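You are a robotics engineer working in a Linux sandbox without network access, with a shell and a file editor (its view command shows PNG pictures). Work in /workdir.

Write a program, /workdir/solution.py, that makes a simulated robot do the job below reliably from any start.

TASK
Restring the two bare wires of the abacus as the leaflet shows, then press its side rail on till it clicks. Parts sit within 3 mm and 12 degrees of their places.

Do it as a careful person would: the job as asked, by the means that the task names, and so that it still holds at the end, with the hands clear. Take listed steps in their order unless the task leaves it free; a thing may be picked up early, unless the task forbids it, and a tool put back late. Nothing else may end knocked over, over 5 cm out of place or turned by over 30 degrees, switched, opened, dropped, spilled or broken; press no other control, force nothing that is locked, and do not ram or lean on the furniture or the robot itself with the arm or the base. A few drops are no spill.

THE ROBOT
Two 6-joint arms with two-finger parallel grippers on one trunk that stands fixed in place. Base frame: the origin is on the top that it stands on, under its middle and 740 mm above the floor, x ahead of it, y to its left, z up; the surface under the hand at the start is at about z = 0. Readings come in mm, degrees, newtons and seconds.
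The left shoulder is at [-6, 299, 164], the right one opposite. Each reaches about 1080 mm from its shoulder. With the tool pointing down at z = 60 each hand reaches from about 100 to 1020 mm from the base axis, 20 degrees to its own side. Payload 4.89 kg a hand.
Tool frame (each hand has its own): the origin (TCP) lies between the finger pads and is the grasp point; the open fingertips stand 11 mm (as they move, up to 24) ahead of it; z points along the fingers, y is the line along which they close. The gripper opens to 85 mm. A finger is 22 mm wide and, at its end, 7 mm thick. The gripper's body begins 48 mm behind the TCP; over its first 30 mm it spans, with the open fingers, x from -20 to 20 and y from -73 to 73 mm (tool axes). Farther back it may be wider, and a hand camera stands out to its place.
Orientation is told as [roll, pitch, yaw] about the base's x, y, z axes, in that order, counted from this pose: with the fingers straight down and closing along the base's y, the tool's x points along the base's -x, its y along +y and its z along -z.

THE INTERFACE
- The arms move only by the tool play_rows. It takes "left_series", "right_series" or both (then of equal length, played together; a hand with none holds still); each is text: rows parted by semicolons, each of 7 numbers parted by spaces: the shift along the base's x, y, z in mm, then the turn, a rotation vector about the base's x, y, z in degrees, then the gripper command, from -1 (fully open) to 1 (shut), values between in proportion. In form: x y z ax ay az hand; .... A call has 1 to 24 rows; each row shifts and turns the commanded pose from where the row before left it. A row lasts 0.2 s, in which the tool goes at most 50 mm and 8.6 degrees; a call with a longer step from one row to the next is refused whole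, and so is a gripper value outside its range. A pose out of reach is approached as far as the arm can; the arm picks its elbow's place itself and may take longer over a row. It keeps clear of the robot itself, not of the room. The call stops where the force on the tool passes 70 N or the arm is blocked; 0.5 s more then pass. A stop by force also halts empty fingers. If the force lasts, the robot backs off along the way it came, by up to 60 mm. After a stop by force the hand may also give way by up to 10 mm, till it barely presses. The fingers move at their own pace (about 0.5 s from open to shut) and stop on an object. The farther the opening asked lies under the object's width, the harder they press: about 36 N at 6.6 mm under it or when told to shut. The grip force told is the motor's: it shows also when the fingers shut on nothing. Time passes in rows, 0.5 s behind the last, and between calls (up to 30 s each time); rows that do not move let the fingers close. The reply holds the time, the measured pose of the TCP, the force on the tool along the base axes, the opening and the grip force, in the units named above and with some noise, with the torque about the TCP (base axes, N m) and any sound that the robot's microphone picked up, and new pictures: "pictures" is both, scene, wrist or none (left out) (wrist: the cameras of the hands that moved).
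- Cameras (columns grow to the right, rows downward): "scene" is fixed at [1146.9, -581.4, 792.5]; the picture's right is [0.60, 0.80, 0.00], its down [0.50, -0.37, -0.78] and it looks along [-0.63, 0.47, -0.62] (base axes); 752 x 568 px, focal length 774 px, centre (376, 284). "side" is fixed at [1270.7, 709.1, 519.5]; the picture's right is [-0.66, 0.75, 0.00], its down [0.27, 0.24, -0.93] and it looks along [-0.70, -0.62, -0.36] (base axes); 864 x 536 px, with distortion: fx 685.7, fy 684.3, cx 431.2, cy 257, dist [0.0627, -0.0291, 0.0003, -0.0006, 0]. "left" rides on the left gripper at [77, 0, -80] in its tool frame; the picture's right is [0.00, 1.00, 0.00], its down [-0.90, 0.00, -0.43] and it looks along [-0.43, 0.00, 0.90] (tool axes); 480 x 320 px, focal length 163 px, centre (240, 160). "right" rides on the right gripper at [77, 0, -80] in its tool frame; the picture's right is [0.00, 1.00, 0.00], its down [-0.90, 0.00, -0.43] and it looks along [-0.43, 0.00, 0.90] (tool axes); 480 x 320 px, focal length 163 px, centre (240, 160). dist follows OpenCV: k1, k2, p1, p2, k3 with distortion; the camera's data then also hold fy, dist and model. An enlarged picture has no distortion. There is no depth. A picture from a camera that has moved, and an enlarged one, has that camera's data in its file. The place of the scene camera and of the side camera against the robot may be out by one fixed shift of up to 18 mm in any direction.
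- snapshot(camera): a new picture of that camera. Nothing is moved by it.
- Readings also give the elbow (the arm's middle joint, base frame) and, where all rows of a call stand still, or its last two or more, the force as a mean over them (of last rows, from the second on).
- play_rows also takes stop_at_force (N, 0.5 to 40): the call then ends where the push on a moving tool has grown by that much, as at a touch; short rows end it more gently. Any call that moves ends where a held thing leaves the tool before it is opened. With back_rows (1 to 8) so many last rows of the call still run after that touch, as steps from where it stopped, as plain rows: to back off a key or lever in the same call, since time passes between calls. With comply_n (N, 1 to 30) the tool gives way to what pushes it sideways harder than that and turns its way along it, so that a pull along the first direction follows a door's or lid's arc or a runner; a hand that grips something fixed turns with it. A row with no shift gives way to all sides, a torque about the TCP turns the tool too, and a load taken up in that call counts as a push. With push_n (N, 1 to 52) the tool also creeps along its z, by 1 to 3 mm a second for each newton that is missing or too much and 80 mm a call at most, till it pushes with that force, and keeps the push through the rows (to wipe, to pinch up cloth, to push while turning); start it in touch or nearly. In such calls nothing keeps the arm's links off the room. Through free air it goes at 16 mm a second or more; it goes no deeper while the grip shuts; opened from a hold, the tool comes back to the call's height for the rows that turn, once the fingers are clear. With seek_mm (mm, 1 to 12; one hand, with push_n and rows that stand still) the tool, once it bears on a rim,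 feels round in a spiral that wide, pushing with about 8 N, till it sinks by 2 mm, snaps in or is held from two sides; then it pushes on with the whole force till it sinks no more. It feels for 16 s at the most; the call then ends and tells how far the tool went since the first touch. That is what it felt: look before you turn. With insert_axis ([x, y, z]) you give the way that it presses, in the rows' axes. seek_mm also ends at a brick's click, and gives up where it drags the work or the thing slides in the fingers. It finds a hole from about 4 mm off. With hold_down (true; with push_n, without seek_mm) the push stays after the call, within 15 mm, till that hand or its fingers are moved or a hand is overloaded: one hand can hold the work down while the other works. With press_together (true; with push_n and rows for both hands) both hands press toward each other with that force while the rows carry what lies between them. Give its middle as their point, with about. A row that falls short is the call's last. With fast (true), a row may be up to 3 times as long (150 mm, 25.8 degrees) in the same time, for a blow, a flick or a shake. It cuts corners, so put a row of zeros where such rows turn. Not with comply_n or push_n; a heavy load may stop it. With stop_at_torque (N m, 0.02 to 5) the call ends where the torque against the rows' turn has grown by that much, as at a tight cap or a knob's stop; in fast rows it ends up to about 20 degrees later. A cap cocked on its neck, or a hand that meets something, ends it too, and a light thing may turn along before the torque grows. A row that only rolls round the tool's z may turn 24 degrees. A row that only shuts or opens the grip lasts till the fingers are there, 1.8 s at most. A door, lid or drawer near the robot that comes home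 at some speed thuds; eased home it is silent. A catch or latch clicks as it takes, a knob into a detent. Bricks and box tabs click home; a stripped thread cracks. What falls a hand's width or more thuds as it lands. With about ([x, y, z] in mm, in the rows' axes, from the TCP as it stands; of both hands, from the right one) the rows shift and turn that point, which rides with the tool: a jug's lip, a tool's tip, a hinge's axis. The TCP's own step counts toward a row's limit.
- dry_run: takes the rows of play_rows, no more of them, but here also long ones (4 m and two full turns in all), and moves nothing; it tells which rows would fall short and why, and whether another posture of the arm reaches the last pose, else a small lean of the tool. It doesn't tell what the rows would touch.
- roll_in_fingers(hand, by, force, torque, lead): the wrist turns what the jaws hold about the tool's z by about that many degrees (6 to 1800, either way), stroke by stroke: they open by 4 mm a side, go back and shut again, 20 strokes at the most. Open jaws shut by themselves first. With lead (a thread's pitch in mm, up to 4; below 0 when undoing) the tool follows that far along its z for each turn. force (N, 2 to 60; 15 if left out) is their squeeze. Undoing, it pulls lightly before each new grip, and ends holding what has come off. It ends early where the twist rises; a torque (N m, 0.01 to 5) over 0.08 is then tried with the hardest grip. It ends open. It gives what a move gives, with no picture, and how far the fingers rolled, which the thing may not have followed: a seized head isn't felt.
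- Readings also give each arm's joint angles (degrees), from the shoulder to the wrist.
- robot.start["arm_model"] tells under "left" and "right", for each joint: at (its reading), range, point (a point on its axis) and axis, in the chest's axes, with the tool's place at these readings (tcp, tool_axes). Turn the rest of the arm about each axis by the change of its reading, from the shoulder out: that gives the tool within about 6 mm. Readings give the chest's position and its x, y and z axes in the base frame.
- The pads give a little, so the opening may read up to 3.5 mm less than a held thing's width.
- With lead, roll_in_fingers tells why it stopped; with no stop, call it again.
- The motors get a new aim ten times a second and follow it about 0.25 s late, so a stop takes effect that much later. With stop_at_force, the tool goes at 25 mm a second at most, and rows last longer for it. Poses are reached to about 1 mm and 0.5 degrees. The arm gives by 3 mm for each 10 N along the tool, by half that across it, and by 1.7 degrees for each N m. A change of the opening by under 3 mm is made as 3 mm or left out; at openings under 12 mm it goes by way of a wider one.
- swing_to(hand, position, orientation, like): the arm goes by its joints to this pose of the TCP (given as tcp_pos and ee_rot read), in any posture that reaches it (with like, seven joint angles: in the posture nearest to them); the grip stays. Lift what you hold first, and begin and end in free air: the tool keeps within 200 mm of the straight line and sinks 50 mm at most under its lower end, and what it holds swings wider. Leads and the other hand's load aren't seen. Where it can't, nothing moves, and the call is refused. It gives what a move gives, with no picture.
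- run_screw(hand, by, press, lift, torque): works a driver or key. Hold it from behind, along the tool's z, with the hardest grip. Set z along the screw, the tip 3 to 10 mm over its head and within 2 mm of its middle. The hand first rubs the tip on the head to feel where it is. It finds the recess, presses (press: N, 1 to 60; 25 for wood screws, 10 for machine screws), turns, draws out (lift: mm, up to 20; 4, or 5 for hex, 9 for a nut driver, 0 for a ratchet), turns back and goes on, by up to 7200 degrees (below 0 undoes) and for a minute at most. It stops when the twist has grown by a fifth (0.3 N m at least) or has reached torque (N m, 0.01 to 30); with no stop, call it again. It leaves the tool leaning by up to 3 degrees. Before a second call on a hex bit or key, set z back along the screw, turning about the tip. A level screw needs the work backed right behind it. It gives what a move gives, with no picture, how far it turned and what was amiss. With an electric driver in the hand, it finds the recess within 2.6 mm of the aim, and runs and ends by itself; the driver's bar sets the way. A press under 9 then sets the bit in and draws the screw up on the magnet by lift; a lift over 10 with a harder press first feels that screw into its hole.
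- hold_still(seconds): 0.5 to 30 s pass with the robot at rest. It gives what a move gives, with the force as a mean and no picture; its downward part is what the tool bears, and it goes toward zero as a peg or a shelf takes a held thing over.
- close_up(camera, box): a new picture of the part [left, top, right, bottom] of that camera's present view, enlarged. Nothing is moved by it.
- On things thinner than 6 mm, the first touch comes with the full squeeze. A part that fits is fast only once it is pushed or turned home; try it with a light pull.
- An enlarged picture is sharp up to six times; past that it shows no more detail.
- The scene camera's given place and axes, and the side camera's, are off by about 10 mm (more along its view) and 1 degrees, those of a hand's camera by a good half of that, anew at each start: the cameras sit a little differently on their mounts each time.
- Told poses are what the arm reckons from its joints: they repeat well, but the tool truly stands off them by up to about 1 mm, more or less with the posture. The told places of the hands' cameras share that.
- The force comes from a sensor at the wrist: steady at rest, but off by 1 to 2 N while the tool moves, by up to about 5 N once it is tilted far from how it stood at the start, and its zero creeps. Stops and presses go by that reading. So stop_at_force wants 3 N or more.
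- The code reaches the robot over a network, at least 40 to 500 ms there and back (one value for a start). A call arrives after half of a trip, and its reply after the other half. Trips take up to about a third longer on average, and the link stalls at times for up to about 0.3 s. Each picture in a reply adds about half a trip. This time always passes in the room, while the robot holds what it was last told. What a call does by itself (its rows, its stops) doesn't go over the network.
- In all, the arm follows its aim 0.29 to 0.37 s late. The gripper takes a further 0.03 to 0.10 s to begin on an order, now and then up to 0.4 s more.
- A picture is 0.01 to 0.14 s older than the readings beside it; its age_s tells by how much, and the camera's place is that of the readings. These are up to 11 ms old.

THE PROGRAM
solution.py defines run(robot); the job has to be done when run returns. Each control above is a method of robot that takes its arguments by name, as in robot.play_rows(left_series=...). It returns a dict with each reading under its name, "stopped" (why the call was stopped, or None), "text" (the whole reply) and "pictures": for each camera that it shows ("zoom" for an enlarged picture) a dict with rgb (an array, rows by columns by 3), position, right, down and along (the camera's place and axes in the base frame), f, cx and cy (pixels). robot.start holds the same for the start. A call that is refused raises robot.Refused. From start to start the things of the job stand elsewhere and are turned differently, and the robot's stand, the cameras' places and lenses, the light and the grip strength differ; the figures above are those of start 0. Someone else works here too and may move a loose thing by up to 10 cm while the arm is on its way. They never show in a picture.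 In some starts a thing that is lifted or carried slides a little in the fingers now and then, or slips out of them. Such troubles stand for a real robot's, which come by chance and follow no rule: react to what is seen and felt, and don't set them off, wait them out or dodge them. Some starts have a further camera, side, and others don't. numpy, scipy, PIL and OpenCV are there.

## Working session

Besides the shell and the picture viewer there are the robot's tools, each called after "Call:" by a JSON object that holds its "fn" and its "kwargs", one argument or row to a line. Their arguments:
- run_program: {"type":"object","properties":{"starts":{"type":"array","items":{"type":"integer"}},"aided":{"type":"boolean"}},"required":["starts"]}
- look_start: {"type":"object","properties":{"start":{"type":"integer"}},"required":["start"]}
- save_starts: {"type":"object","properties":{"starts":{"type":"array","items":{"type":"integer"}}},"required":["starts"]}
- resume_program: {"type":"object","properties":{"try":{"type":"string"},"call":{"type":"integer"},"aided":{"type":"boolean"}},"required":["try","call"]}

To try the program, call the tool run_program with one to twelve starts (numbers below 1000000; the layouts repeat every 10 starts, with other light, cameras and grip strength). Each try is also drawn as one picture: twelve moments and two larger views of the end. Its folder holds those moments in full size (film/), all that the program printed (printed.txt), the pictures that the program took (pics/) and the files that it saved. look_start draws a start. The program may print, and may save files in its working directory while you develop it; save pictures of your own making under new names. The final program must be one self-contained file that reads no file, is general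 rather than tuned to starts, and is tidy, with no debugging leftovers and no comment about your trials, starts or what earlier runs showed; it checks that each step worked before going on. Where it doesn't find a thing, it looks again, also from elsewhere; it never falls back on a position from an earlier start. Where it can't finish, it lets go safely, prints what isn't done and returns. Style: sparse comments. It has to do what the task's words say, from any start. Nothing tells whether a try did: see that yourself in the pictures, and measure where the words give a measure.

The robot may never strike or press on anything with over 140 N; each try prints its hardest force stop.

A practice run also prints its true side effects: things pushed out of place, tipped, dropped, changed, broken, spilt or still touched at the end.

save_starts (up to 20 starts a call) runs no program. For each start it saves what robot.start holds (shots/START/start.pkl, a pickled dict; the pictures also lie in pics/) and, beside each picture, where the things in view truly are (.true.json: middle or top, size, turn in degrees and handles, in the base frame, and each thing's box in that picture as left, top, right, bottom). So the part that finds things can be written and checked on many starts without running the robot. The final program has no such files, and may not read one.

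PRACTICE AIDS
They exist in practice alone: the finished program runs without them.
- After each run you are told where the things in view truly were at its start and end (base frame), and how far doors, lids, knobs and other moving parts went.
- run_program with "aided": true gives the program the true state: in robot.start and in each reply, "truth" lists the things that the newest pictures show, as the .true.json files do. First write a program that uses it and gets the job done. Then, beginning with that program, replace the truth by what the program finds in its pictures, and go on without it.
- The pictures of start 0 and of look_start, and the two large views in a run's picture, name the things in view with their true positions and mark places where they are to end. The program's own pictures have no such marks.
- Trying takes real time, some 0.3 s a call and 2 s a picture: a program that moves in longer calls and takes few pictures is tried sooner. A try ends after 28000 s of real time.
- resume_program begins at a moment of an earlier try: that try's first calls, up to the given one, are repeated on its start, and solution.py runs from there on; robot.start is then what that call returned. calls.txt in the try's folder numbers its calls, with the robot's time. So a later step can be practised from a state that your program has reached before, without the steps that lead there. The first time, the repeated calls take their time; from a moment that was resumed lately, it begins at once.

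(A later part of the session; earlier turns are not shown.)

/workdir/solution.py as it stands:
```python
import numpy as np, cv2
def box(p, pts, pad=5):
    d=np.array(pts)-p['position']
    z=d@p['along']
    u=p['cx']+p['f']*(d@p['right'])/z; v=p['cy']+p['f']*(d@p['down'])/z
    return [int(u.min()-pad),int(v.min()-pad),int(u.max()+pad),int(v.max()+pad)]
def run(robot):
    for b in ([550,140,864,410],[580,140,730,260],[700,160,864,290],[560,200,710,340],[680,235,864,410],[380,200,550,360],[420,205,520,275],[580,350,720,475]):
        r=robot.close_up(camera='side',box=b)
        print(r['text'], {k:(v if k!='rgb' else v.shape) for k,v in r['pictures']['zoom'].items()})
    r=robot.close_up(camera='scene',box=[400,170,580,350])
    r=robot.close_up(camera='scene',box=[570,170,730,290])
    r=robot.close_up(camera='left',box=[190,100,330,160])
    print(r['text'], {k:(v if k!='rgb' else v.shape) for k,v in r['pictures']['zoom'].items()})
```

View /workdir/v/a.png

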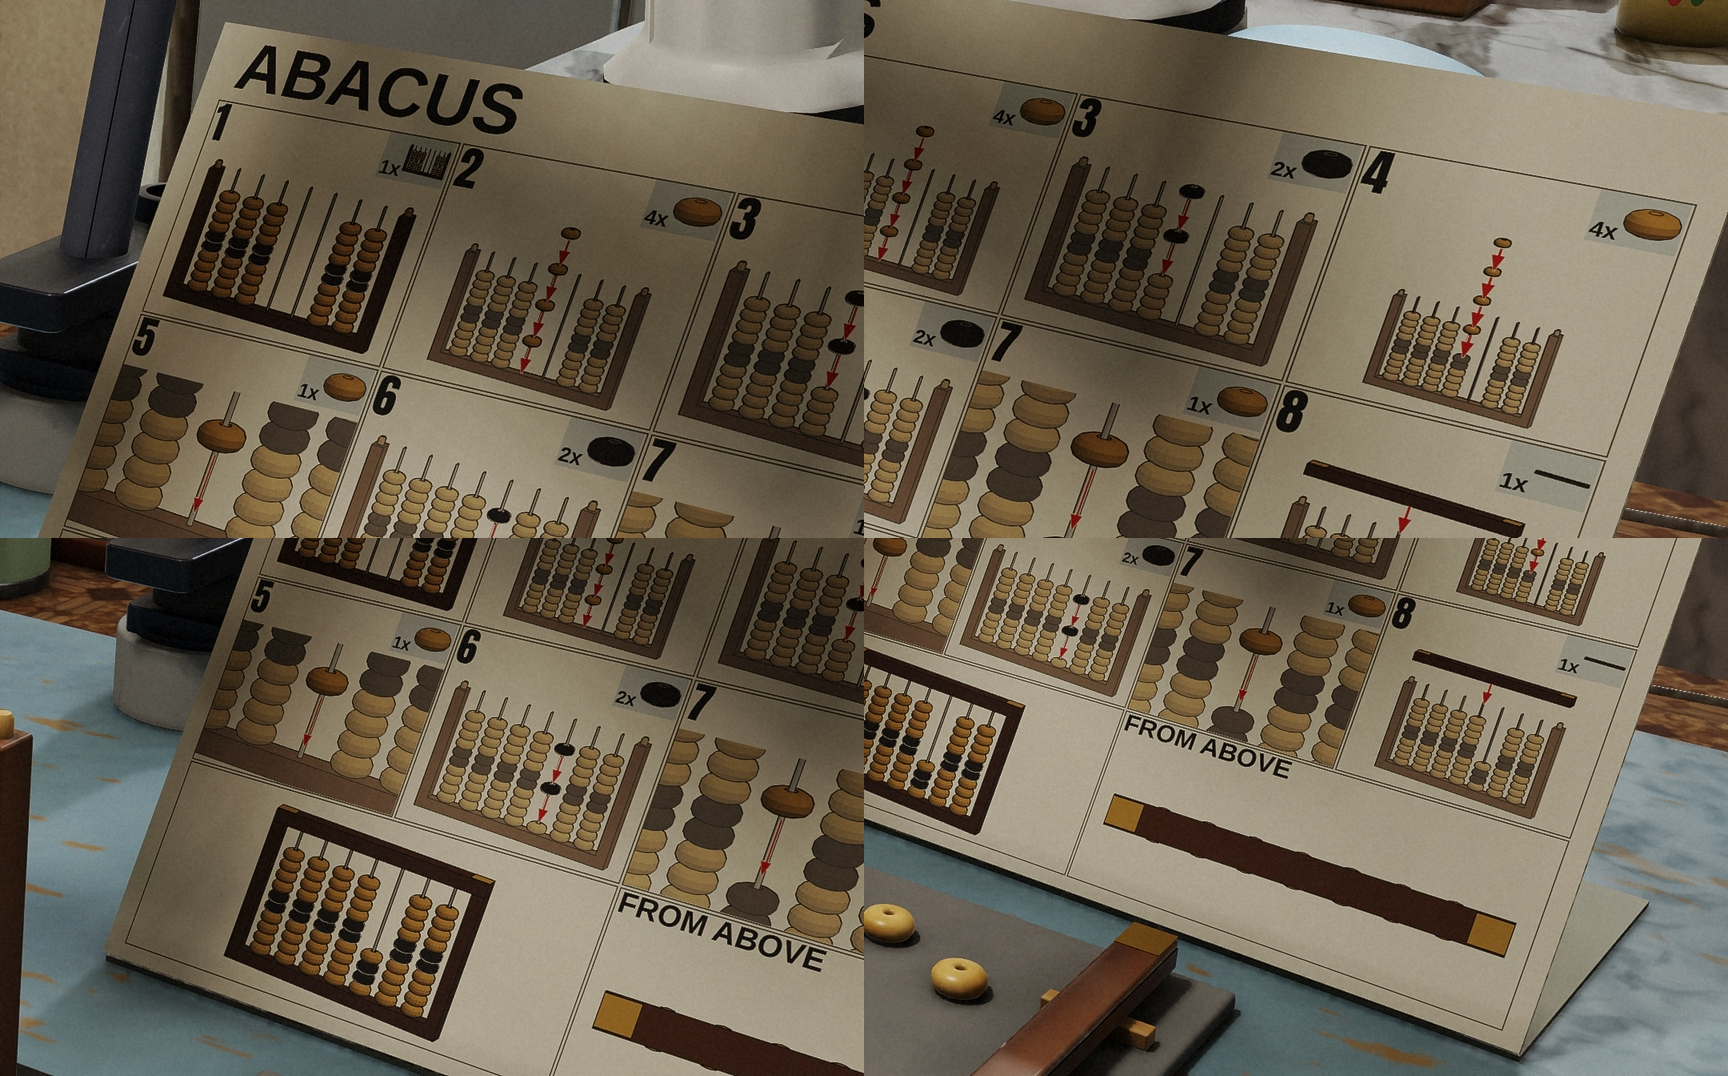

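View /workdir/v/b.png

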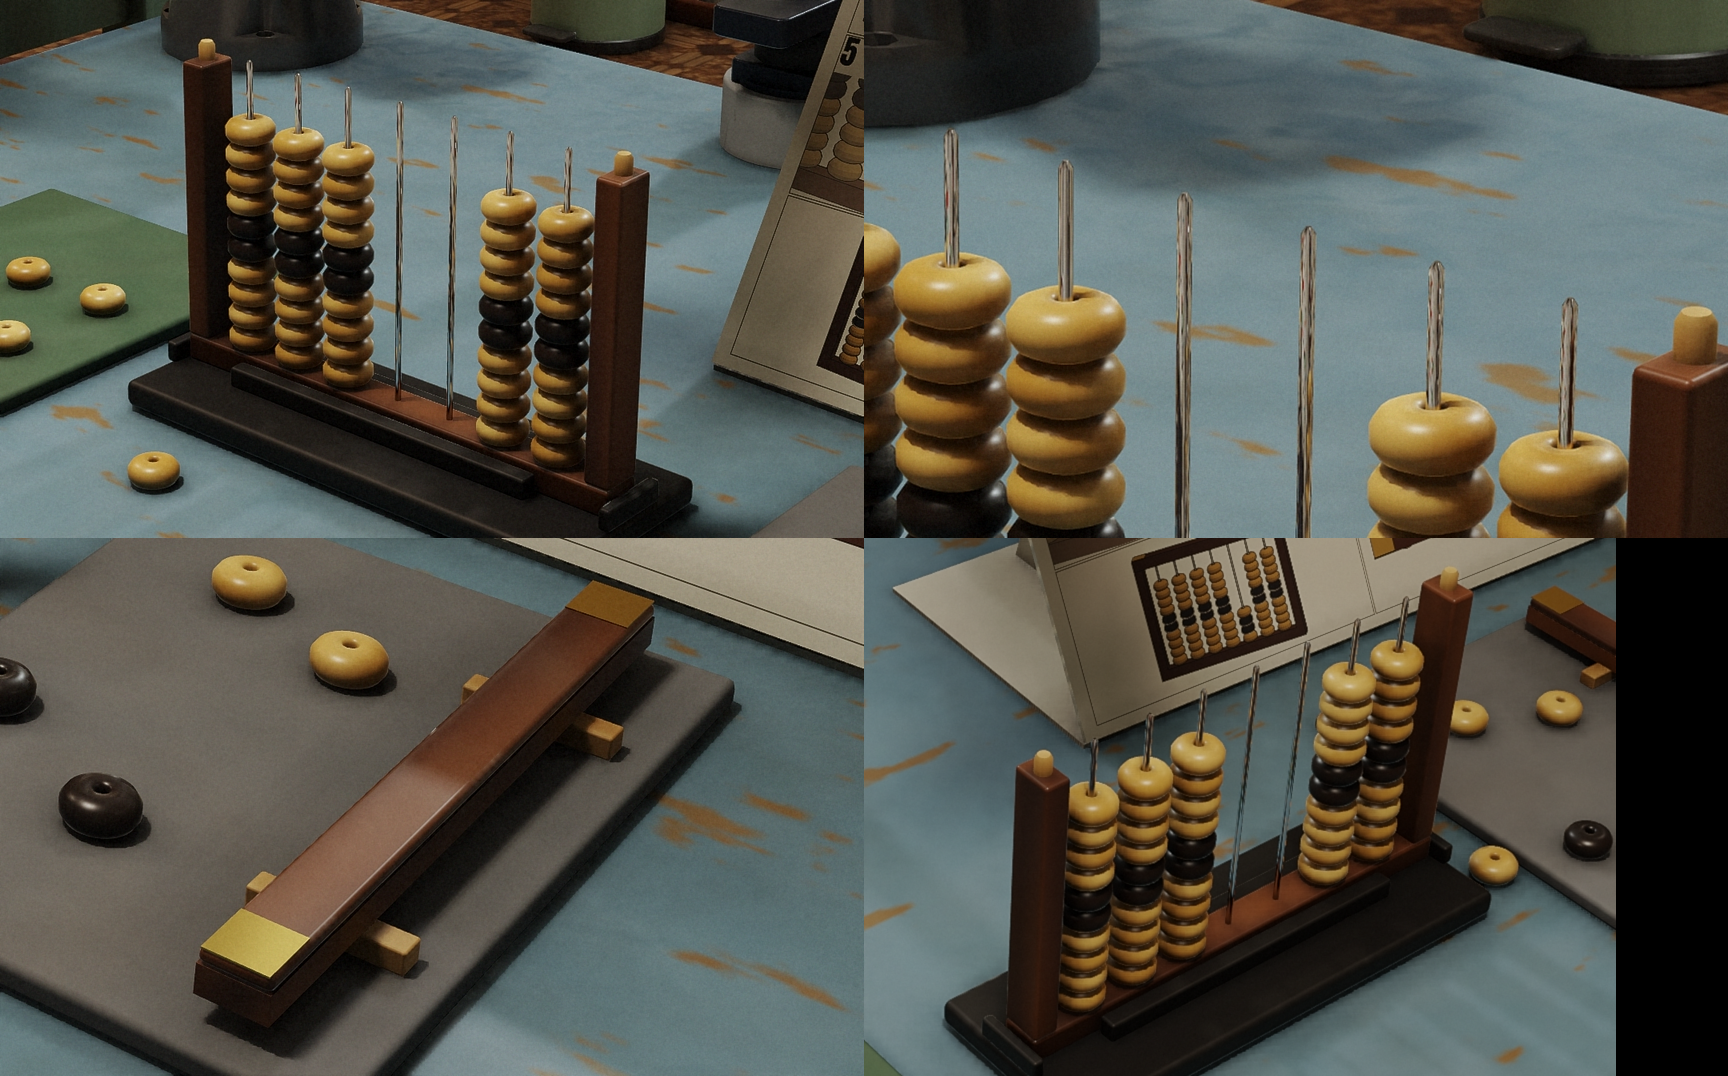

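```bash
cd /workdir
cat > devlib.py <<'E'
import numpy as np, cv2, pickle, math
from scipy.spatial.transform import Rotation as Rot
R0=np.diag([-1.,1,-1])
def rot_of(e): return Rot.from_euler('xyz',e,degrees=True).as_matrix()@R0
def yawR(y,p=0): return Rot.from_euler('z',y,degrees=True).as_matrix()@Rot.from_euler('y',p,degrees=True).as_matrix()@R0
class Dev:
    def __init__(s,robot):
        s.robot=robot; s.r=robot.start; s.g={'left':-1,'right':-1}; s.log=[]
    def pos(s,h): return np.array(s.r[h+'_tcp_pos'])
    def R(s,h): return rot_of(s.r[h+'_ee_rot'])
    def cmd(s,w): return 1-2*w/85.
    def go(s,h,p=None,R=None,w=None,step=40,hold=0,**kw):
        if w is not None: s.g[h]=s.cmd(w)
        d=np.zeros(3) if p is None else np.array(p,float)-s.pos(h)
        a=np.zeros(3) if R is None else Rot.from_matrix(R@s.R(h).T).as_rotvec(degrees=True)
        n=max(1,math.ceil(np.linalg.norm(d)/step),math.ceil(np.linalg.norm(a)/8))
        rows=[' '.join('%.3f'%x for x in [*d/n,*a/n,s.g[h]])]*n+['0 0 0 0 0 0 %.3f'%s.g[h]]*hold
        while rows:
            s.r=s.robot.play_rows(**{h+'_series':';'.join(rows[:24])},**kw); rows=rows[24:]
        s.show(h)
        return s.r
    def show(s,h):
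        r=s.r
        print('  t%.1f'%r['clock'],h[0],r[h+'_tcp_pos'],r[h+'_ee_rot'],'F',r[h+'_ft_force'],'M',r[h+'_moment'],'w',r[h+'_width'],r[h+'_grip_force'],r['stopped'] or '',[l for l in r['text'].split('\n') if not l.startswith(('left_','right_','chest','clock'))])
    def zoom(s,cam,box,tag=''):
        r=s.robot.close_up(camera=cam,box=[int(b) for b in box])
        s.log.append((tag,cam,r['pictures']['zoom'],{k:v for k,v in s.r.items() if k!='pictures'}))
        return r['pictures']['zoom']
    def snap(s,cam,tag=''):
        r=s.robot.snapshot(camera=cam)
        s.log.append((tag,cam,r['pictures'][cam],{k:v for k,v in s.r.items() if k!='pictures'}))
        return r
    def save(s): pickle.dump(s.log,open('log.pkl','wb'))
E
cat devlib.py > solution.py; cat >> solution.py <<'E'
def run(robot):
    d=Dev(robot); h='right'
    d.go(h,[494,-194,120],yawR(0),w=40)
    r=d.snap(h); print(r.keys()); print(r['text'])
    d.go(h,[494,-194,60],yawR(0))
    d.snap(h)
    d.zoom(h,[180,160,300,240])
    d.go(h,[494,-194,20],stop_at_force=4)
    d.go(h,d.pos(h)+[0,0,3])
    d.zoom(h,[180,160,300,240])
    d.go(h,w=15,hold=3)
    d.snap(h)
    d.zoom(h,[200,170,280,224])
    d.go(h,[494,-194,240])
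    d.zoom(h,[200,170,280,224])
    d.go(h,[505,80,240])
    d.snap(h)
    d.go(h,[505,80,222])
    d.zoom(h,[180,140,300,220])
    d.zoom('side',[420,170,520,240])
    d.go(h,[505,80,192],stop_at_force=4)
    d.zoom(h,[200,170,280,224])
    d.zoom('side',[420,170,520,240])
    d.go(h,w=32,hold=3)
    d.go(h,[505,80,240])
    d.snap(h)
    d.zoom('side',[380,200,550,360])
    d.save()
E
```

```text
(no output)
```

Call:
{"fn": "run_program", "kwargs": {
  "starts": [0],
  "aided": true
}}

```text
start 0: the program ran to its end; ended at 18 s after 25 calls; force stops 0; side effects: none; picture: runs/003_start0/film.png
truly, at the start (base frame, mm): light abacus bead middle [493.0, -136.0, 16.0], turned 90.0 degrees; light abacus bead middle [559.0, -138.0, 16.0], turned 90.0 degrees; light abacus bead middle [466.0, 360.0, 16.0], turned 53.0 degrees; light abacus bead middle [657.0, -265.0, 16.0], turned 150.0 degrees; dark abacus bead middle [494.0, -251.0, 16.0], turned 90.0 degrees; dark abacus bead middle [553.0, 284.0, 16.0], turned 90.0 degrees; light abacus bead middle [557.0, -194.0, 16.0], turned 90.0 degrees; light abacus bead middle [599.0, 11.0, 6.0], turned -5.0 degrees; light abacus bead middle [532.0, 240.0, 6.0], turned 113.0 degrees; light abacus bead middle [494.0, -194.0, 16.0], turned 90.0 degrees; light abacus bead middle [601.0, -228.0, 16.0], turned -33.0 degrees; dark abacus bead middle [589.0, 343.0, 16.0], turned 90.0 degrees; dark abacus bead middle [556.0, -253.0, 16.0], turned 90.0 degrees; light abacus bead middle [442.0, 312.0, 16.0], turned -67.0 degrees; abacus side rail middle [525.0, 419.0, 26.0], turned -180.0 degrees; open abacus frame middle [505.0, 80.0, 100.0], turned 90.0 degrees
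truly, at the end (base frame, mm): 
n about the tool's z of: [160.0, -180.0]"]
  t6.3 r [494.0, -193.8, 32.6] [0.0, 0.0, 0.0] F [0.1, -0.1, 0.9] M [0.0, 0.04, 0.02] w 40.0 0.0 stopped in row 2 (right hand): the force on the tool changed by as much as was asked; the commanded pose now lies on the row's line, as far along as the tool got ["right joints allow a turn about the tool's z of: [160.0, -180.0]", "stopped in row 2 (right hand): the force on the tool changed by as much as was asked; the commanded pose now lies on the row's line, as far along as the tool got"]
  t7.2 r [494.4, -194.3, 35.7] [0.0, 0.0, 0.0] F [0.0, 0.3, -0.5] M [-0.04, -0.01, 0.0] w 40.0 0.1  ["right joints allow a turn about the tool's z of: [160.0, -180.0]"]
  t9.0 r [494.5, -194.4, 35.5] [0.0, 0.0, 0.0] F [0.1, 0.5, -0.3] M [-0.07, 0.01, 0.0] w 24.5 29.7  ["right joints allow a turn about the tool's z of: [160.0, -180.0]"]
  t11.1 r [493.9, -193.7, 240.6] [0.0, 0.0, 0.0] F [0.1, 0.1, -0.7] M [-0.01, 0.02, -0.02] w 24.5 30.1  ["right joints allow a turn about the tool's z of: [160.0, -180.0]"]
  t13.3 r [498.4, -71.0, 239.7] [0.0, -0.3, 0.0] F [0.1, -0.2, -0.3] M [0.02, 0.02, -0.01] w 22.8 35.7  ['right hand out of reach, approached as far as the arm can: row 4 (row 4: the arm would meet the other arm; short by 34.0 mm and 0.0 degrees)', "right joints allow a turn about the tool's z of: [150.0, -200.0]"]
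  t14.3 r [498.4, -71.0, 239.7] [-0.1, -0.3, 0.0] F [0.2, -0.4, -0.3] M [0.05, 0.03, -0.01] w 22.8 35.3  ['right hand out of reach, approached as far as the arm can: row 1 (row 1: the arm would meet the other arm; short by 38.0 mm and 0.0 degrees)', "right joints allow a turn about the tool's z of: [150.0, -200.0]"]
  t15.4 r [498.4, -71.0, 239.7] [-0.1, -0.3, 0.0] F [0.2, -0.5, -0.5] M [0.06, 0.03, -0.02] w 22.8 34.9  ['right hand out of reach, approached as far as the arm can: row 1 (row 1: the arm would meet the other arm; short by 40.0 mm and 0.0 degrees)', "right joints allow a turn about the tool's z of: [150.0, -200.0]"]
  t17.3 r [498.4, -71.0, 239.7] [-0.1, -0.3, 0.0] F [0.0, -0.2, -0.2] M [0.01, 0.0, 0.0] w 32.5 0.1  ["right joints allow a turn about the tool's z of: [150.0, -200.0]", 'heard: thud']
  t18.2 r [498.4, -71.0, 239.7] [-0.1, -0.3, 0.0] F [0.1, -0.2, -0.2] M [0.03, 0.01, 0.0] w 32.5 0.0  ['right hand out of reach, approached as far as the arm can: row 1 (row 1: the arm would meet the other arm; short by 38.0 mm and 0.0 degrees)', "right joints allow a turn about the tool's z of: [150.0, -200.0]"]
```

```bash
cd /workdir; cat runs/003_start0/printed.txt | cut -c1-260 | head -40; ls runs/003_start0 runs/003_start0/pics | tr '\n' ' '
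cat > mont.py <<'E'
import sys,cv2,numpy as np,glob
def mont(ims,cols,size=None,out='v/a.png',labels=None):
    if size is None: size=(ims[0].shape[1],ims[0].shape[0])
    o=[]
    for k,i in enumerate(ims):
        s=min(size[0]/i.shape[1],size[1]/i.shape[0])
        j=cv2.resize(i,(int(i.shape[1]*s),int(i.shape[0]*s)),interpolation=cv2.INTER_AREA if s<1 else cv2.INTER_CUBIC)
        c=np.zeros((size[1],size[0],3),np.uint8); c[:j.shape[0],:j.shape[1]]=j if j.ndim==3 else j[...,None]
        if labels: cv2.putText(c,str(labels[k]),(4,14),0,0.45,(0,255,255),1)
        o.append(c)
    while len(o)%cols: o.append(np.zeros_like(o[0]))
    cv2.imwrite(out,np.vstack([np.hstack(o[i:i+cols]) for i in range(0,len(o),cols)]))
if __name__=='__main__':
    run=glob.glob(f'runs/{int(sys.argv[1]):03d}_*')[0]; cols=int(sys.argv[2]); w=int(sys.argv[3])
    fs=[]
    for a in sys.argv[4:]:
        lo,hi=(a.split('-')+[a])[:2]
        for n in range(int(lo),int(hi)+1): fs+=sorted(glob.glob(f'{run}/pics/{n:03d}_*.png'))
    mont([cv2.imread(f) for f in fs],cols,(w,w*2//3),labels=[f.split('/')[-1][:-4] for f in fs])
E
python3 mont.py 3 3 480 1-9
```

```text
  t2.7 r [493.6, -194.5, 118.9] [-0.1, 0.1, 0.0] F [0.0, -0.3, -0.1] M [0.04, 0.01, 0.03] w 40.0 0.0  ["right joints allow a turn about the tool's z of: [160.0, -180.0]"]
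dict_keys(['stopped', 'text', 'taken', 'truth', 'pictures'])
taken
  t3.9 r [493.8, -194.0, 60.6] [0.0, 0.1, 0.0] F [-0.1, 0.0, -0.3] M [0.0, -0.01, 0.02] w 40.0 0.1  ["right joints allow a turn about the tool's z of: [160.0, -180.0]"]
  t6.3 r [494.0, -193.8, 32.6] [0.0, 0.0, 0.0] F [0.1, -0.1, 0.9] M [0.0, 0.04, 0.02] w 40.0 0.0 stopped in row 2 (right hand): the force on the tool changed by as much as was asked; the commanded pose now lies on the row's line, as far along as the tool got [
  t7.2 r [494.4, -194.3, 35.7] [0.0, 0.0, 0.0] F [0.0, 0.3, -0.5] M [-0.04, -0.01, 0.0] w 40.0 0.1  ["right joints allow a turn about the tool's z of: [160.0, -180.0]"]
  t9.0 r [494.5, -194.4, 35.5] [0.0, 0.0, 0.0] F [0.1, 0.5, -0.3] M [-0.07, 0.01, 0.0] w 24.5 29.7  ["right joints allow a turn about the tool's z of: [160.0, -180.0]"]
  t11.1 r [493.9, -193.7, 240.6] [0.0, 0.0, 0.0] F [0.1, 0.1, -0.7] M [-0.01, 0.02, -0.02] w 24.5 30.1  ["right joints allow a turn about the tool's z of: [160.0, -180.0]"]
  t13.3 r [498.4, -71.0, 239.7] [0.0, -0.3, 0.0] F [0.1, -0.2, -0.3] M [0.02, 0.02, -0.01] w 22.8 35.7  ['right hand out of reach, approached as far as the arm can: row 4 (row 4: the arm would meet the other arm; short by 34.0 mm and 0.0 degrees)', "right join
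  t14.3 r [498.4, -71.0, 239.7] [-0.1, -0.3, 0.0] F [0.2, -0.4, -0.3] M [0.05, 0.03, -0.01] w 22.8 35.3  ['right hand out of reach, approached as far as the arm can: row 1 (row 1: the arm would meet the other arm; short by 38.0 mm and 0.0 degrees)', "right joi
  t15.4 r [498.4, -71.0, 239.7] [-0.1, -0.3, 0.0] F [0.2, -0.5, -0.5] M [0.06, 0.03, -0.02] w 22.8 34.9  ['right hand out of reach, approached as far as the arm can: row 1 (row 1: the arm would meet the other arm; short by 40.0 mm and 0.0 degrees)', "right joi
  t17.3 r [498.4, -71.0, 239.7] [-0.1, -0.3, 0.0] F [0.0, -0.2, -0.2] M [0.01, 0.0, 0.0] w 32.5 0.1  ["right joints allow a turn about the tool's z of: [150.0, -200.0]", 'heard: thud']
  t18.2 r [498.4, -71.0, 239.7] [-0.1, -0.3, 0.0] F [0.1, -0.2, -0.2] M [0.03, 0.01, 0.0] w 32.5 0.0  ['right hand out of reach, approached as far as the arm can: row 1 (row 1: the arm would meet the other arm; short by 38.0 mm and 0.0 degrees)', "right joints
runs/003_start0: calls.txt film film.png log.pkl pics printed.txt solution.py  runs/003_start0/pics: 000_left.json 000_left.png 000_right.json 000_right.png 000_scene.json 000_scene.png 000_side.json 000_side.png 002_right.json 002_right.png 004_right.json 004_right.png 005_zoom.json 005_zoom.png 009_zoom.json 009_zoom.png 011_right.json 011_right.png 012_zoom.json 012_zoom.png 014_zoom.json 014_zoom.png 017_right.json 017_right.png 019_zoom.json 019_zoom.png 020_zoom.json 020_zoom.png 022_zoom.json 022_zoom.png 023_zoom.json 023_zoom.png 026_right.json 026_right.png 027_zoom.json 027_zoom.png 
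```

View /workdir/v/a.png

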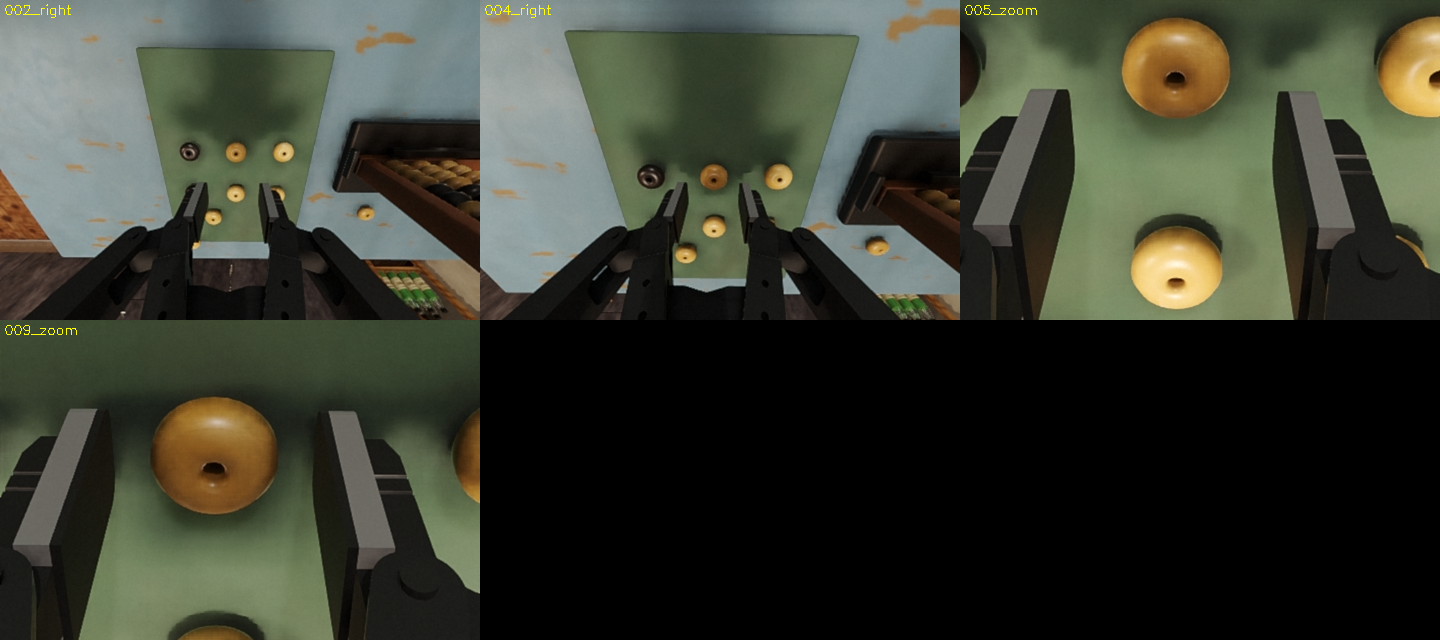

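```bash
cd /workdir; python3 mont.py 3 3 480 11-19 22
```

```text
(no output)
```

View /workdir/v/a.png

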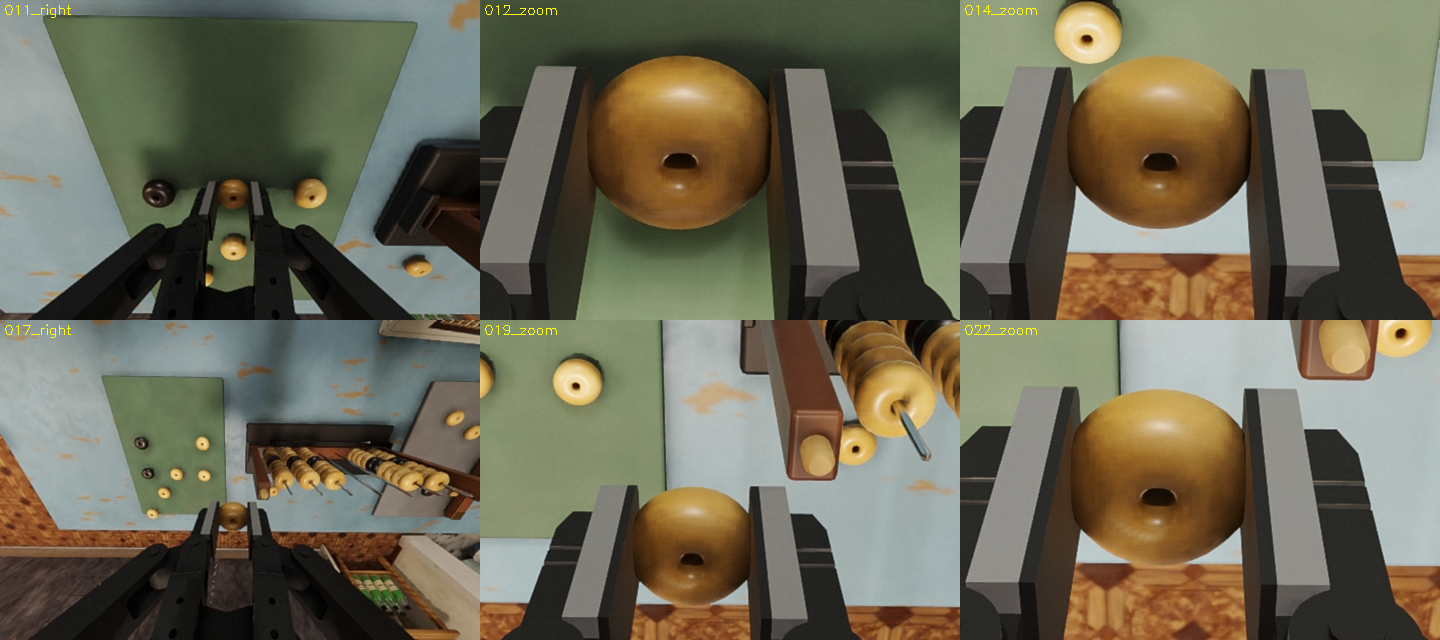

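```bash
cd /workdir; python3 - <<'E'
s=open('devlib.py').read()
s=s.replace("""r['stopped'] or '',[l for l in r['text'].split('\\n') if not l.startswith(('left_','right_','chest','clock'))])""","""(r['stopped'] or '')[:40],[l[:150] for l in r['text'].split('\\n') if not l.startswith(('left_','right_','chest','clock','stopped')) and 'allow a turn' not in l])""")
s=s.replace("    def save(s)","""    def aim(s,h,P,span,tag=''):
        # zoom on world point P, span mm wide
        R=s.R(h); c=s.pos(h)+R@[77,0,-80]; d=R.T@(np.array(P,float)-c)
        z=d@[-.431,0,.9023]; u=240+163*d[1]/z; v=160+163*(d@[-.9023,0,-.431])/z
        w=min(480,max(80,163*span/z)); l=np.clip(u-w/2,0,480-w); t=np.clip(v-w/3,0,320-w*2/3)
        return s.zoom(h,[l,t,l+w,t+w*2/3],tag)
    def save(s)""")
open('devlib.py','w').write(s)
E
cat devlib.py > solution.py; cat >> solution.py <<'E'
def run(robot):
    d=Dev(robot); h='right'
    d.go('left',[520,560,400])
    d.go(h,[505,80,300],yawR(0),w=85)
    for p,R in [([505,80,300],yawR(0)),([505,80,230],yawR(0)),([505,20,230],yawR(0)),([505,140,230],yawR(0)),([560,80,230],yawR(0)),([505,80,230],yawR(45)),([505,80,230],yawR(-45)),([505,80,230],yawR(0,-20))]:
        d.go(h,p,R,hold=1)
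        d.snap(h,'frame')
        d.aim(h,[505,95,175],100,'tips')
        d.aim(h,[505,-38,175],80,'peg0')
        d.aim(h,[505,198,175],80,'peg1')
    d.go(h,[494,-194,240],yawR(0),w=40)
    d.go(h,[494,-194,60])
    d.go(h,[494,-194,35.5],hold=1)
    d.go(h,w=15,hold=3)
    d.go(h,[494,-194,240])
    d.go(h,[505,80,240])
    d.go(h,[505,80,225],hold=1)
    d.zoom(h,[193,150,273,203],'pre')
    for o in [(0,0),(1,0),(2,0),(3,0),(-1,0),(-2,0),(-3,0),(0,1),(0,2),(0,3),(0,-1),(0,-2),(0,-3)]:
        print(o)
        d.go(h,[505+o[0],80+o[1],213],hold=1)
        d.go(h,d.pos(h)+[0,0,-25],stop_at_force=3,step=3)
        d.zoom(h,[193,165,273,218],'in')
        d.go(h,d.pos(h)*[1,1,0]+[0,0,213])
    d.go(h,[505,80,213],hold=1)
    d.go(h,[505,80,188],stop_at_force=3)
    d.go(h,w=32,hold=3)
    d.go(h,[505,80,240])
    d.snap(h)
    d.zoom('side',[380,200,550,360])
    d.save()
E
```

```text
(no output)
```

Call:
{"fn": "run_program", "kwargs": {
  "starts": [0],
  "aided": true
}}

```text
start 0: the program ran to its end; ended at 98 s after 108 calls; force stops 0; side effects: none; picture: runs/004_start0/film.png
truly, at the start (base frame, mm): light abacus bead middle [493.0, -136.0, 16.0], turned 90.0 degrees; light abacus bead middle [559.0, -138.0, 16.0], turned 90.0 degrees; light abacus bead middle [466.0, 360.0, 16.0], turned 53.0 degrees; light abacus bead middle [657.0, -265.0, 16.0], turned 150.0 degrees; dark abacus bead middle [494.0, -251.0, 16.0], turned 90.0 degrees; dark abacus bead middle [553.0, 284.0, 16.0], turned 90.0 degrees; light abacus bead middle [557.0, -194.0, 16.0], turned 90.0 degrees; light abacus bead middle [599.0, 11.0, 6.0], turned -5.0 degrees; light abacus bead middle [532.0, 240.0, 6.0], turned 113.0 degrees; light abacus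 bead middle [494.0, -194.0, 16.0], turned 90.0 degrees; light abacus bead middle [601.0, -228.0, 16.0], turned -33.0 degrees; dark abacus bead middle [589.0, 343.0, 16.0], turned 90.0 degrees; dark abacus bead middle [556.0, -253.0, 16.0], turned 90.0 degrees; light abacus bead middle [442.0, 312.0, 16.0], turned -67.0 degrees; abacus side rail middle [525.0, 419.0, 26.0], turned -180.0 degrees; open abacus frame middle [505.0, 80.0, 100.0], turned 90.0 degrees
truly, at the end (base frame, mm): light abacus bead middle [493.0, -136.0, 16.0], turned 90.0 degrees; light abacus bead middle [559.0, -138.0, 16.0], turned 90.0 degrees; light abacus bead middle [466.0, 360.0, 16.0], turned 53.0 degrees; light abacus bead middle [657.0, -265.0, 16.0], turned 150.0 degrees; dark abacus bead middle [494.0, -251.0, 16.0], turned 90.0 degrees; dark abacus bead middle [553.0, 284.0, 16.0], turned 90.0 degrees; light abacus bead middle [557.0, -194.0, 16.0], turned 90.0 degrees; light abacus bead middle [599.0, 11.0, 6.0], turned -5.0 degrees; light abacus bead middle [532.0, 240.0, 6.0], turned 113.0 degrees; light abacus bead middle [505.0, 80.0, 36.0], turned 90.0 degrees; light abacus bead middle [601.0, -228.0, 16.0], turned -33.0 degrees; dark abacus bead middle [589.0, 343.0, 16.0], turned 90.0 degrees; dark abacus bead middle [556.0, -253.0, 16.0], turned 90.0 degrees; light abacus bead middle [442.0, 312.0, 16.0], turned -67.0 degrees; abacus side rail middle [525.0, 419.0, 26.0], turned -180.0 degrees; open abacus frame middle [505.0, 80.0, 100.0], turned 90.0 degrees
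truly, parts that move: noodle machine crank turns from 0 (shut) to 360 (open) degrees: 0 at the start, 0 to 0 on the way, 0 at the end
7] M [0.01, -0.05, 0.0] w 24.5 35.8  []
  t72.1 r [504.9, 80.4, 187.5] [0.0, -0.2, -0.1] F [0.1, 0.1, 0.1] M [-0.01, 0.01, 0.03] w 24.5 35.2  []
  t73.1 r [504.9, 80.2, 213.2] [0.0, -0.2, -0.1] F [0.4, -0.2, -0.6] M [0.05, 0.05, 0.01] w 24.5 35.9  []
(0, 2)
  t74.1 r [505.1, 82.1, 213.0] [0.0, -0.2, -0.1] F [-0.2, 0.0, -0.6] M [0.0, -0.03, 0.02] w 24.5 35.3  []
  t75.9 r [505.0, 82.1, 202.1] [0.0, -0.2, -0.1] F [0.1, 0.2, 0.0] M [-0.03, 0.03, 0.01] w 24.5 35.7 stopped in row 6 (right hand): the force []
  t76.9 r [505.0, 82.1, 213.7] [0.0, -0.2, -0.1] F [0.1, 0.0, -0.5] M [-0.02, 0.01, -0.01] w 24.5 35.6  []
(0, 3)
  t78.0 r [505.0, 83.4, 212.5] [0.0, -0.2, -0.1] F [0.3, 0.0, -0.2] M [0.0, 0.04, 0.01] w 24.5 35.2  []
  t79.6 r [505.0, 83.2, 203.8] [0.0, -0.2, -0.1] F [0.0, 0.1, 0.8] M [-0.01, 0.03, 0.02] w 24.5 35.1 stopped in row 5 (right hand): the force []
  t80.6 r [504.8, 83.3, 213.6] [0.0, -0.2, -0.1] F [-0.2, 0.0, -0.7] M [0.0, -0.02, 0.0] w 24.5 34.8  []
(0, -1)
  t81.7 r [505.3, 78.6, 212.6] [0.0, -0.2, -0.1] F [0.1, 0.3, -0.4] M [-0.04, 0.01, 0.02] w 24.5 35.4  []
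  t83.6 r [505.3, 79.3, 200.9] [0.0, -0.2, -0.1] F [0.1, -0.1, -0.3] M [0.01, 0.03, 0.0] w 24.5 35.0 stopped in row 7 (right hand): the force []
  t84.6 r [505.3, 79.0, 213.3] [0.0, -0.2, -0.1] F [-0.2, 0.2, -0.1] M [-0.03, -0.02, 0.01] w 24.5 35.1  []
(0, -2)
  t85.7 r [504.8, 78.2, 213.3] [0.0, -0.2, -0.1] F [0.4, 0.1, -0.6] M [-0.01, 0.06, 0.0] w 24.5 35.3  []
  t87.6 r [505.1, 78.6, 200.7] [0.0, -0.2, -0.1] F [0.2, 0.5, -0.4] M [-0.06, 0.02, 0.01] w 24.5 34.6 stopped in row 7 (right hand): the force []
  t88.6 r [504.3, 78.1, 213.3] [0.0, -0.2, -0.1] F [0.0, 0.1, -0.4] M [-0.02, 0.01, -0.01] w 24.5 34.9  []
(0, -3)
  t89.7 r [505.8, 76.9, 213.2] [0.0, -0.2, -0.1] F [0.0, 0.2, -0.6] M [-0.03, 0.0, 0.0] w 24.5 35.0  []
  t91.4 r [505.5, 77.7, 202.9] [0.1, -0.2, -0.1] F [0.1, 0.9, 0.1] M [0.0, 0.03, 0.01] w 24.5 35.5 stopped in row 6 (right hand): the force []
  t92.4 r [505.4, 77.3, 213.0] [0.0, -0.2, -0.1] F [-0.3, -0.1, -0.5] M [0.01, -0.05, 0.0] w 24.5 34.8  []
  t93.5 r [505.2, 80.3, 212.9] [0.0, -0.2, -0.1] F [0.0, 0.0, -0.5] M [0.01, 0.01, 0.01] w 24.5 35.4  []
  t95.2 r [504.6, 79.8, 188.5] [0.0, -0.2, -0.1] F [0.4, -0.2, 0.2] M [0.02, 0.05, 0.03] w 24.5 35.2  []
  t96.9 r [504.6, 79.8, 188.3] [0.0, -0.2, -0.1] F [0.1, 0.2, 0.4] M [0.01, 0.01, 0.03] w 32.0 0.1  ['heard: thud']
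  t97.9 r [505.1, 79.1, 240.0] [0.0, -0.2, -0.1] F [0.2, 0.0, -0.6] M [0.0, 0.04, 0.0] w 32.5 0.0  []
```

```bash
cd /workdir; cat runs/004_start0/printed.txt | cut -c1-200; ls runs/004_start0/pics/*.png | xargs -n1 basename | tr '\n' ' '
```

```text
  t3.5 l [519.5, 559.8, 400.0] [-0.1, 0.0, 0.1] F [-0.8, -0.2, -0.1] M [0.05, -0.12, 0.01] w 85.2 0.1  []
  t7.8 r [505.0, 79.5, 300.1] [0.0, 0.0, 0.0] F [0.2, 0.0, -0.2] M [-0.01, 0.02, 0.0] w 85.2 0.0  []
  t9.8 r [505.1, 80.6, 300.1] [0.0, 0.0, 0.0] F [-0.3, -0.3, -0.3] M [0.03, -0.04, 0.0] w 85.2 0.1  []
  t11.5 r [504.3, 80.1, 229.8] [0.0, 0.0, 0.0] F [-0.1, 0.4, -0.3] M [-0.06, 0.0, 0.0] w 85.2 0.1  []
  t13.1 r [504.6, 19.2, 230.1] [0.1, 0.0, 0.0] F [0.2, 0.2, -0.2] M [-0.04, 0.04, 0.02] w 85.2 0.1  []
  t15.2 r [505.7, 140.2, 229.9] [0.0, 0.0, 0.1] F [-0.2, -0.2, -0.1] M [0.03, -0.03, 0.0] w 85.2 0.1  []
  t17.1 r [560.3, 79.7, 230.1] [0.0, 0.0, 0.0] F [-0.3, 0.1, -0.5] M [-0.03, -0.03, 0.01] w 85.2 0.1  []
  t19.6 r [505.0, 80.3, 230.3] [0.0, -0.2, 44.8] F [0.1, 0.2, -0.3] M [-0.01, 0.01, 0.0] w 85.2 0.0  []
  t23.3 r [505.1, 80.6, 230.4] [-0.2, 0.0, -44.9] F [0.1, 0.2, -0.2] M [-0.04, 0.04, 0.01] w 85.2 0.0  []
  t26.0 r [504.9, 79.7, 229.5] [-0.1, -19.8, 0.2] F [-0.2, 0.1, -0.1] M [0.02, -0.04, 0.0] w 85.2 0.1  []
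  t28.5 r [493.0, -193.9, 240.1] [0.3, -0.2, 0.0] F [0.3, 0.1, -0.3] M [-0.02, 0.06, 0.0] w 40.5 0.0  []
  t30.2 r [494.3, -194.1, 60.0] [0.0, -0.2, -0.1] F [-0.1, 0.3, -0.1] M [-0.04, -0.01, 0.01] w 40.5 0.0  []
  t31.3 r [494.5, -193.6, 35.3] [0.0, -0.2, -0.1] F [-0.2, -0.1, 0.1] M [0.02, -0.02, 0.0] w 40.5 0.0  []
  t33.0 r [494.3, -193.5, 35.3] [0.0, -0.2, -0.1] F [0.1, 0.4, -0.1] M [-0.06, 0.0, 0.01] w 24.5 35.9  []
  t34.8 r [493.4, -193.8, 240.6] [0.0, -0.2, -0.1] F [0.0, 0.3, -0.7] M [-0.05, 0.01, 0.0] w 24.5 35.8  []
  t37.1 r [504.8, 79.8, 239.1] [0.0, -0.2, -0.1] F [0.3, -0.4, -0.4] M [0.06, 0.05, 0.01] w 24.5 34.9  []
  t38.2 r [505.0, 79.5, 225.3] [0.0, -0.2, -0.1] F [0.1, 0.2, -0.2] M [-0.03, 0.02, 0.01] w 24.5 35.6  []
(0, 0)
  t39.4 r [505.5, 79.7, 212.9] [0.0, -0.2, -0.1] F [0.0, -0.4, -0.1] M [0.05, 0.0, 0.02] w 24.5 35.6  []
  t41.8 r [505.8, 80.0, 188.2] [0.0, -0.2, -0.1] F [0.1, -0.1, -0.1] M [0.01, 0.02, 0.01] w 24.5 35.6  []
  t42.8 r [505.8, 80.0, 212.8] [0.0, -0.2, -0.1] F [0.4, 0.1, -0.8] M [-0.01, 0.06, 0.0] w 24.5 35.2  []
(1, 0)
  t43.9 r [505.9, 80.0, 212.5] [0.0, -0.2, -0.1] F [0.4, 0.1, -0.7] M [-0.02, 0.06, 0.01] w 24.5 35.8  []
  t46.4 r [506.1, 80.0, 187.7] [0.0, -0.2, -0.1] F [-0.2, 0.0, 0.1] M [0.0, -0.02, 0.01] w 24.5 35.3  []
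  t47.4 r [505.9, 80.2, 213.1] [0.0, -0.2, -0.1] F [0.2, 0.0, -0.6] M [0.01, 0.03, 0.01] w 24.5 35.0  []
(2, 0)
  t48.5 r [506.7, 79.7, 212.7] [0.0, -0.2, -0.1] F [-0.1, 0.0, -0.4] M [0.0, -0.01, 0.0] w 24.5 36.1  []
  t51.0 r [507.0, 80.0, 187.4] [0.0, -0.2, -0.1] F [0.0, 0.2, 0.4] M [-0.01, 0.04, 0.02] w 24.5 35.1  []
  t52.0 r [506.9, 79.8, 213.7] [0.0, -0.2, -0.1] F [0.3, -0.4, -0.4] M [0.06, 0.06, 0.0] w 24.5 35.1  []
(3, 0)
  t53.0 r [508.2, 80.0, 212.1] [0.0, -0.2, -0.1] F [-0.1, 0.0, 0.0] M [-0.01, 0.0, 0.01] w 24.5 35.2  []
  t54.7 r [508.3, 80.1, 203.9] [0.0, -0.2, -0.1] F [0.3, 0.1, 0.7] M [0.0, 0.06, 0.01] w 24.5 35.2 stopped in row 5 (right hand): the force []
  t55.6 r [508.4, 79.8, 213.2] [0.0, -0.2, -0.1] F [0.1, 0.1, -0.2] M [-0.01, 0.02, 0.01] w 24.5 35.5  []
(-1, 0)
  t56.7 r [503.6, 80.7, 212.9] [0.0, -0.2, -0.1] F [0.1, 0.0, -0.1] M [0.01, 0.02, 0.01] w 24.5 34.9  []
  t59.2 r [504.3, 80.5, 187.9] [0.0, -0.2, -0.1] F [0.6, -0.1, 0.3] M [-0.01, 0.05, 0.01] w 24.5 35.3  []
  t60.2 r [503.9, 80.5, 212.6] [0.0, -0.2, -0.1] F [0.0, 0.1, -0.8] M [0.0, 0.0, 0.02] w 24.5 34.7  []
(-2, 0)
  t61.3 r [503.2, 79.5, 213.7] [0.0, -0.2, -0.1] F [0.0, 0.2, -0.7] M [-0.02, 0.01, 0.0] w 24.5 35.4  []
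  t63.8 r [502.9, 80.1, 188.1] [0.0, -0.2, -0.1] F [0.5, 0.4, 0.1] M [-0.04, 0.04, 0.02] w 24.5 35.3  []
  t64.7 r [502.4, 79.3, 212.7] [0.0, -0.2, -0.1] F [0.2, 0.1, -0.5] M [-0.03, 0.04, 0.01] w 24.5 35.6  []
(-3, 0)
  t65.8 r [502.3, 80.7, 212.5] [0.0, -0.2, -0.1] F [0.2, -0.3, -0.8] M [0.05, 0.03, 0.0] w 24.5 35.2  []
  t67.5 r [503.0, 81.0, 203.7] [0.0, -0.2, -0.1] F [0.3, 0.1, 0.1] M [-0.02, 0.0, 0.02] w 24.5 35.1 stopped in row 6 (right hand): the force []
  t68.5 r [502.7, 80.9, 213.3] [0.0, -0.2, -0.1] F [-0.2, 0.1, -0.8] M [-0.02, -0.02, 0.01] w 24.5 35.1  []
(0, 1)
  t69.6 r [504.8, 80.4, 213.1] [0.0, -0.2, -0.1] F [-0.4, -0.1, -0.7] M [0.01, -0.05, 0.0] w 24.5 35.8  []
  t72.1 r [504.9, 80.4, 187.5] [0.0, -0.2, -0.1] F [0.1, 0.1, 0.1] M [-0.01, 0.01, 0.03] w 24.5 35.2  []
  t73.1 r [504.9, 80.2, 213.2] [0.0, -0.2, -0.1] F [0.4, -0.2, -0.6] M [0.05, 0.05, 0.01] w 24.5 35.9  []
(0, 2)
  t74.1 r [505.1, 82.1, 213.0] [0.0, -0.2, -0.1] F [-0.2, 0.0, -0.6] M [0.0, -0.03, 0.02] w 24.5 35.3  []
  t75.9 r [505.0, 82.1, 202.1] [0.0, -0.2, -0.1] F [0.1, 0.2, 0.0] M [-0.03, 0.03, 0.01] w 24.5 35.7 stopped in row 6 (right hand): the force []
  t76.9 r [505.0, 82.1, 213.7] [0.0, -0.2, -0.1] F [0.1, 0.0, -0.5] M [-0.02, 0.01, -0.01] w 24.5 35.6  []
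(0, 3)
  t78.0 r [505.0, 83.4, 212.5] [0.0, -0.2, -0.1] F [0.3, 0.0, -0.2] M [0.0, 0.04, 0.01] w 24.5 35.2  []
  t79.6 r [505.0, 83.2, 203.8] [0.0, -0.2, -0.1] F [0.0, 0.1, 0.8] M [-0.01, 0.03, 0.02] w 24.5 35.1 stopped in row 5 (right hand): the force []
  t80.6 r [504.8, 83.3, 213.6] [0.0, -0.2, -0.1] F [-0.2, 0.0, -0.7] M [0.0, -0.02, 0.0] w 24.5 34.8  []
(0, -1)
  t81.7 r [505.3, 78.6, 212.6] [0.0, -0.2, -0.1] F [0.1, 0.3, -0.4] M [-0.04, 0.01, 0.02] w 24.5 35.4  []
  t83.6 r [505.3, 79.3, 200.9] [0.0, -0.2, -0.1] F [0.1, -0.1, -0.3] M [0.01, 0.03, 0.0] w 24.5 35.0 stopped in row 7 (right hand): the force []
  t84.6 r [505.3, 79.0, 213.3] [0.0, -0.2, -0.1] F [-0.2, 0.2, -0.1] M [-0.03, -0.02, 0.01] w 24.5 35.1  []
(0, -2)
  t85.7 r [504.8, 78.2, 213.3] [0.0, -0.2, -0.1] F [0.4, 0.1, -0.6] M [-0.01, 0.06, 0.0] w 24.5 35.3  []
  t87.6 r [505.1, 78.6, 200.7] [0.0, -0.2, -0.1] F [0.2, 0.5, -0.4] M [-0.06, 0.02, 0.01] w 24.5 34.6 stopped in row 7 (right hand): the force []
  t88.6 r [504.3, 78.1, 213.3] [0.0, -0.2, -0.1] F [0.0, 0.1, -0.4] M [-0.02, 0.01, -0.01] w 24.5 34.9  []
(0, -3)
  t89.7 r [505.8, 76.9, 213.2] [0.0, -0.2, -0.1] F [0.0, 0.2, -0.6] M [-0.03, 0.0, 0.0] w 24.5 35.0  []
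  t91.4 r [505.5, 77.7, 202.9] [0.1, -0.2, -0.1] F [0.1, 0.9, 0.1] M [0.0, 0.03, 0.01] w 24.5 35.5 stopped in row 6 (right hand): the force []
  t92.4 r [505.4, 77.3, 213.0] [0.0, -0.2, -0.1] F [-0.3, -0.1, -0.5] M [0.01, -0.05, 0.0] w 24.5 34.8  []
  t93.5 r [505.2, 80.3, 212.9] [0.0, -0.2, -0.1] F [0.0, 0.0, -0.5] M [0.01, 0.01, 0.01] w 24.5 35.4  []
  t95.2 r [504.6, 79.8, 188.5] [0.0, -0.2, -0.1] F [0.4, -0.2, 0.2] M [0.02, 0.05, 0.03] w 24.5 35.2  []
  t96.9 r [504.6, 79.8, 188.3] [0.0, -0.2, -0.1] F [0.1, 0.2, 0.4] M [0.01, 0.01, 0.03] w 32.0 0.1  ['heard: thud']
  t97.9 r [505.1, 79.1, 240.0] [0.0, -0.2, -0.1] F [0.2, 0.0, -0.6] M [0.0, 0.04, 0.0] w 32.5 0.0  []
000_left.png 000_right.png 000_scene.png 000_side.png 005_right.png 006_zoom.png 007_zoom.png 008_zoom.png 010_right.png 011_zoom.png 012_zoom.png 013_zoom.png 016_right.png 017_zoom.png 018_zoom.png 019_zoom.png 021_right.png 022_zoom.png 023_zoom.png 024_zoom.png 026_right.png 027_zoom.png 028_zoom.png 029_zoom.png 032_right.png 033_zoom.png 034_zoom.png 035_zoom.png 037_right.png 038_zoom.png 039_zoom.png 040_zoom.png 043_right.png 044_zoom.png 045_zoom.png 046_zoom.png 056_zoom.png 059_zoom.png 064_zoom.png 069_zoom.png 074_zoom.png 078_zoom.png 083_zoom.png 088_zoom.png 093_zoom.png 097_zoom.png 102_zoom.png 107_zoom.png 111_zoom.png 116_zoom.png 123_right.png 124_zoom.png 
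```

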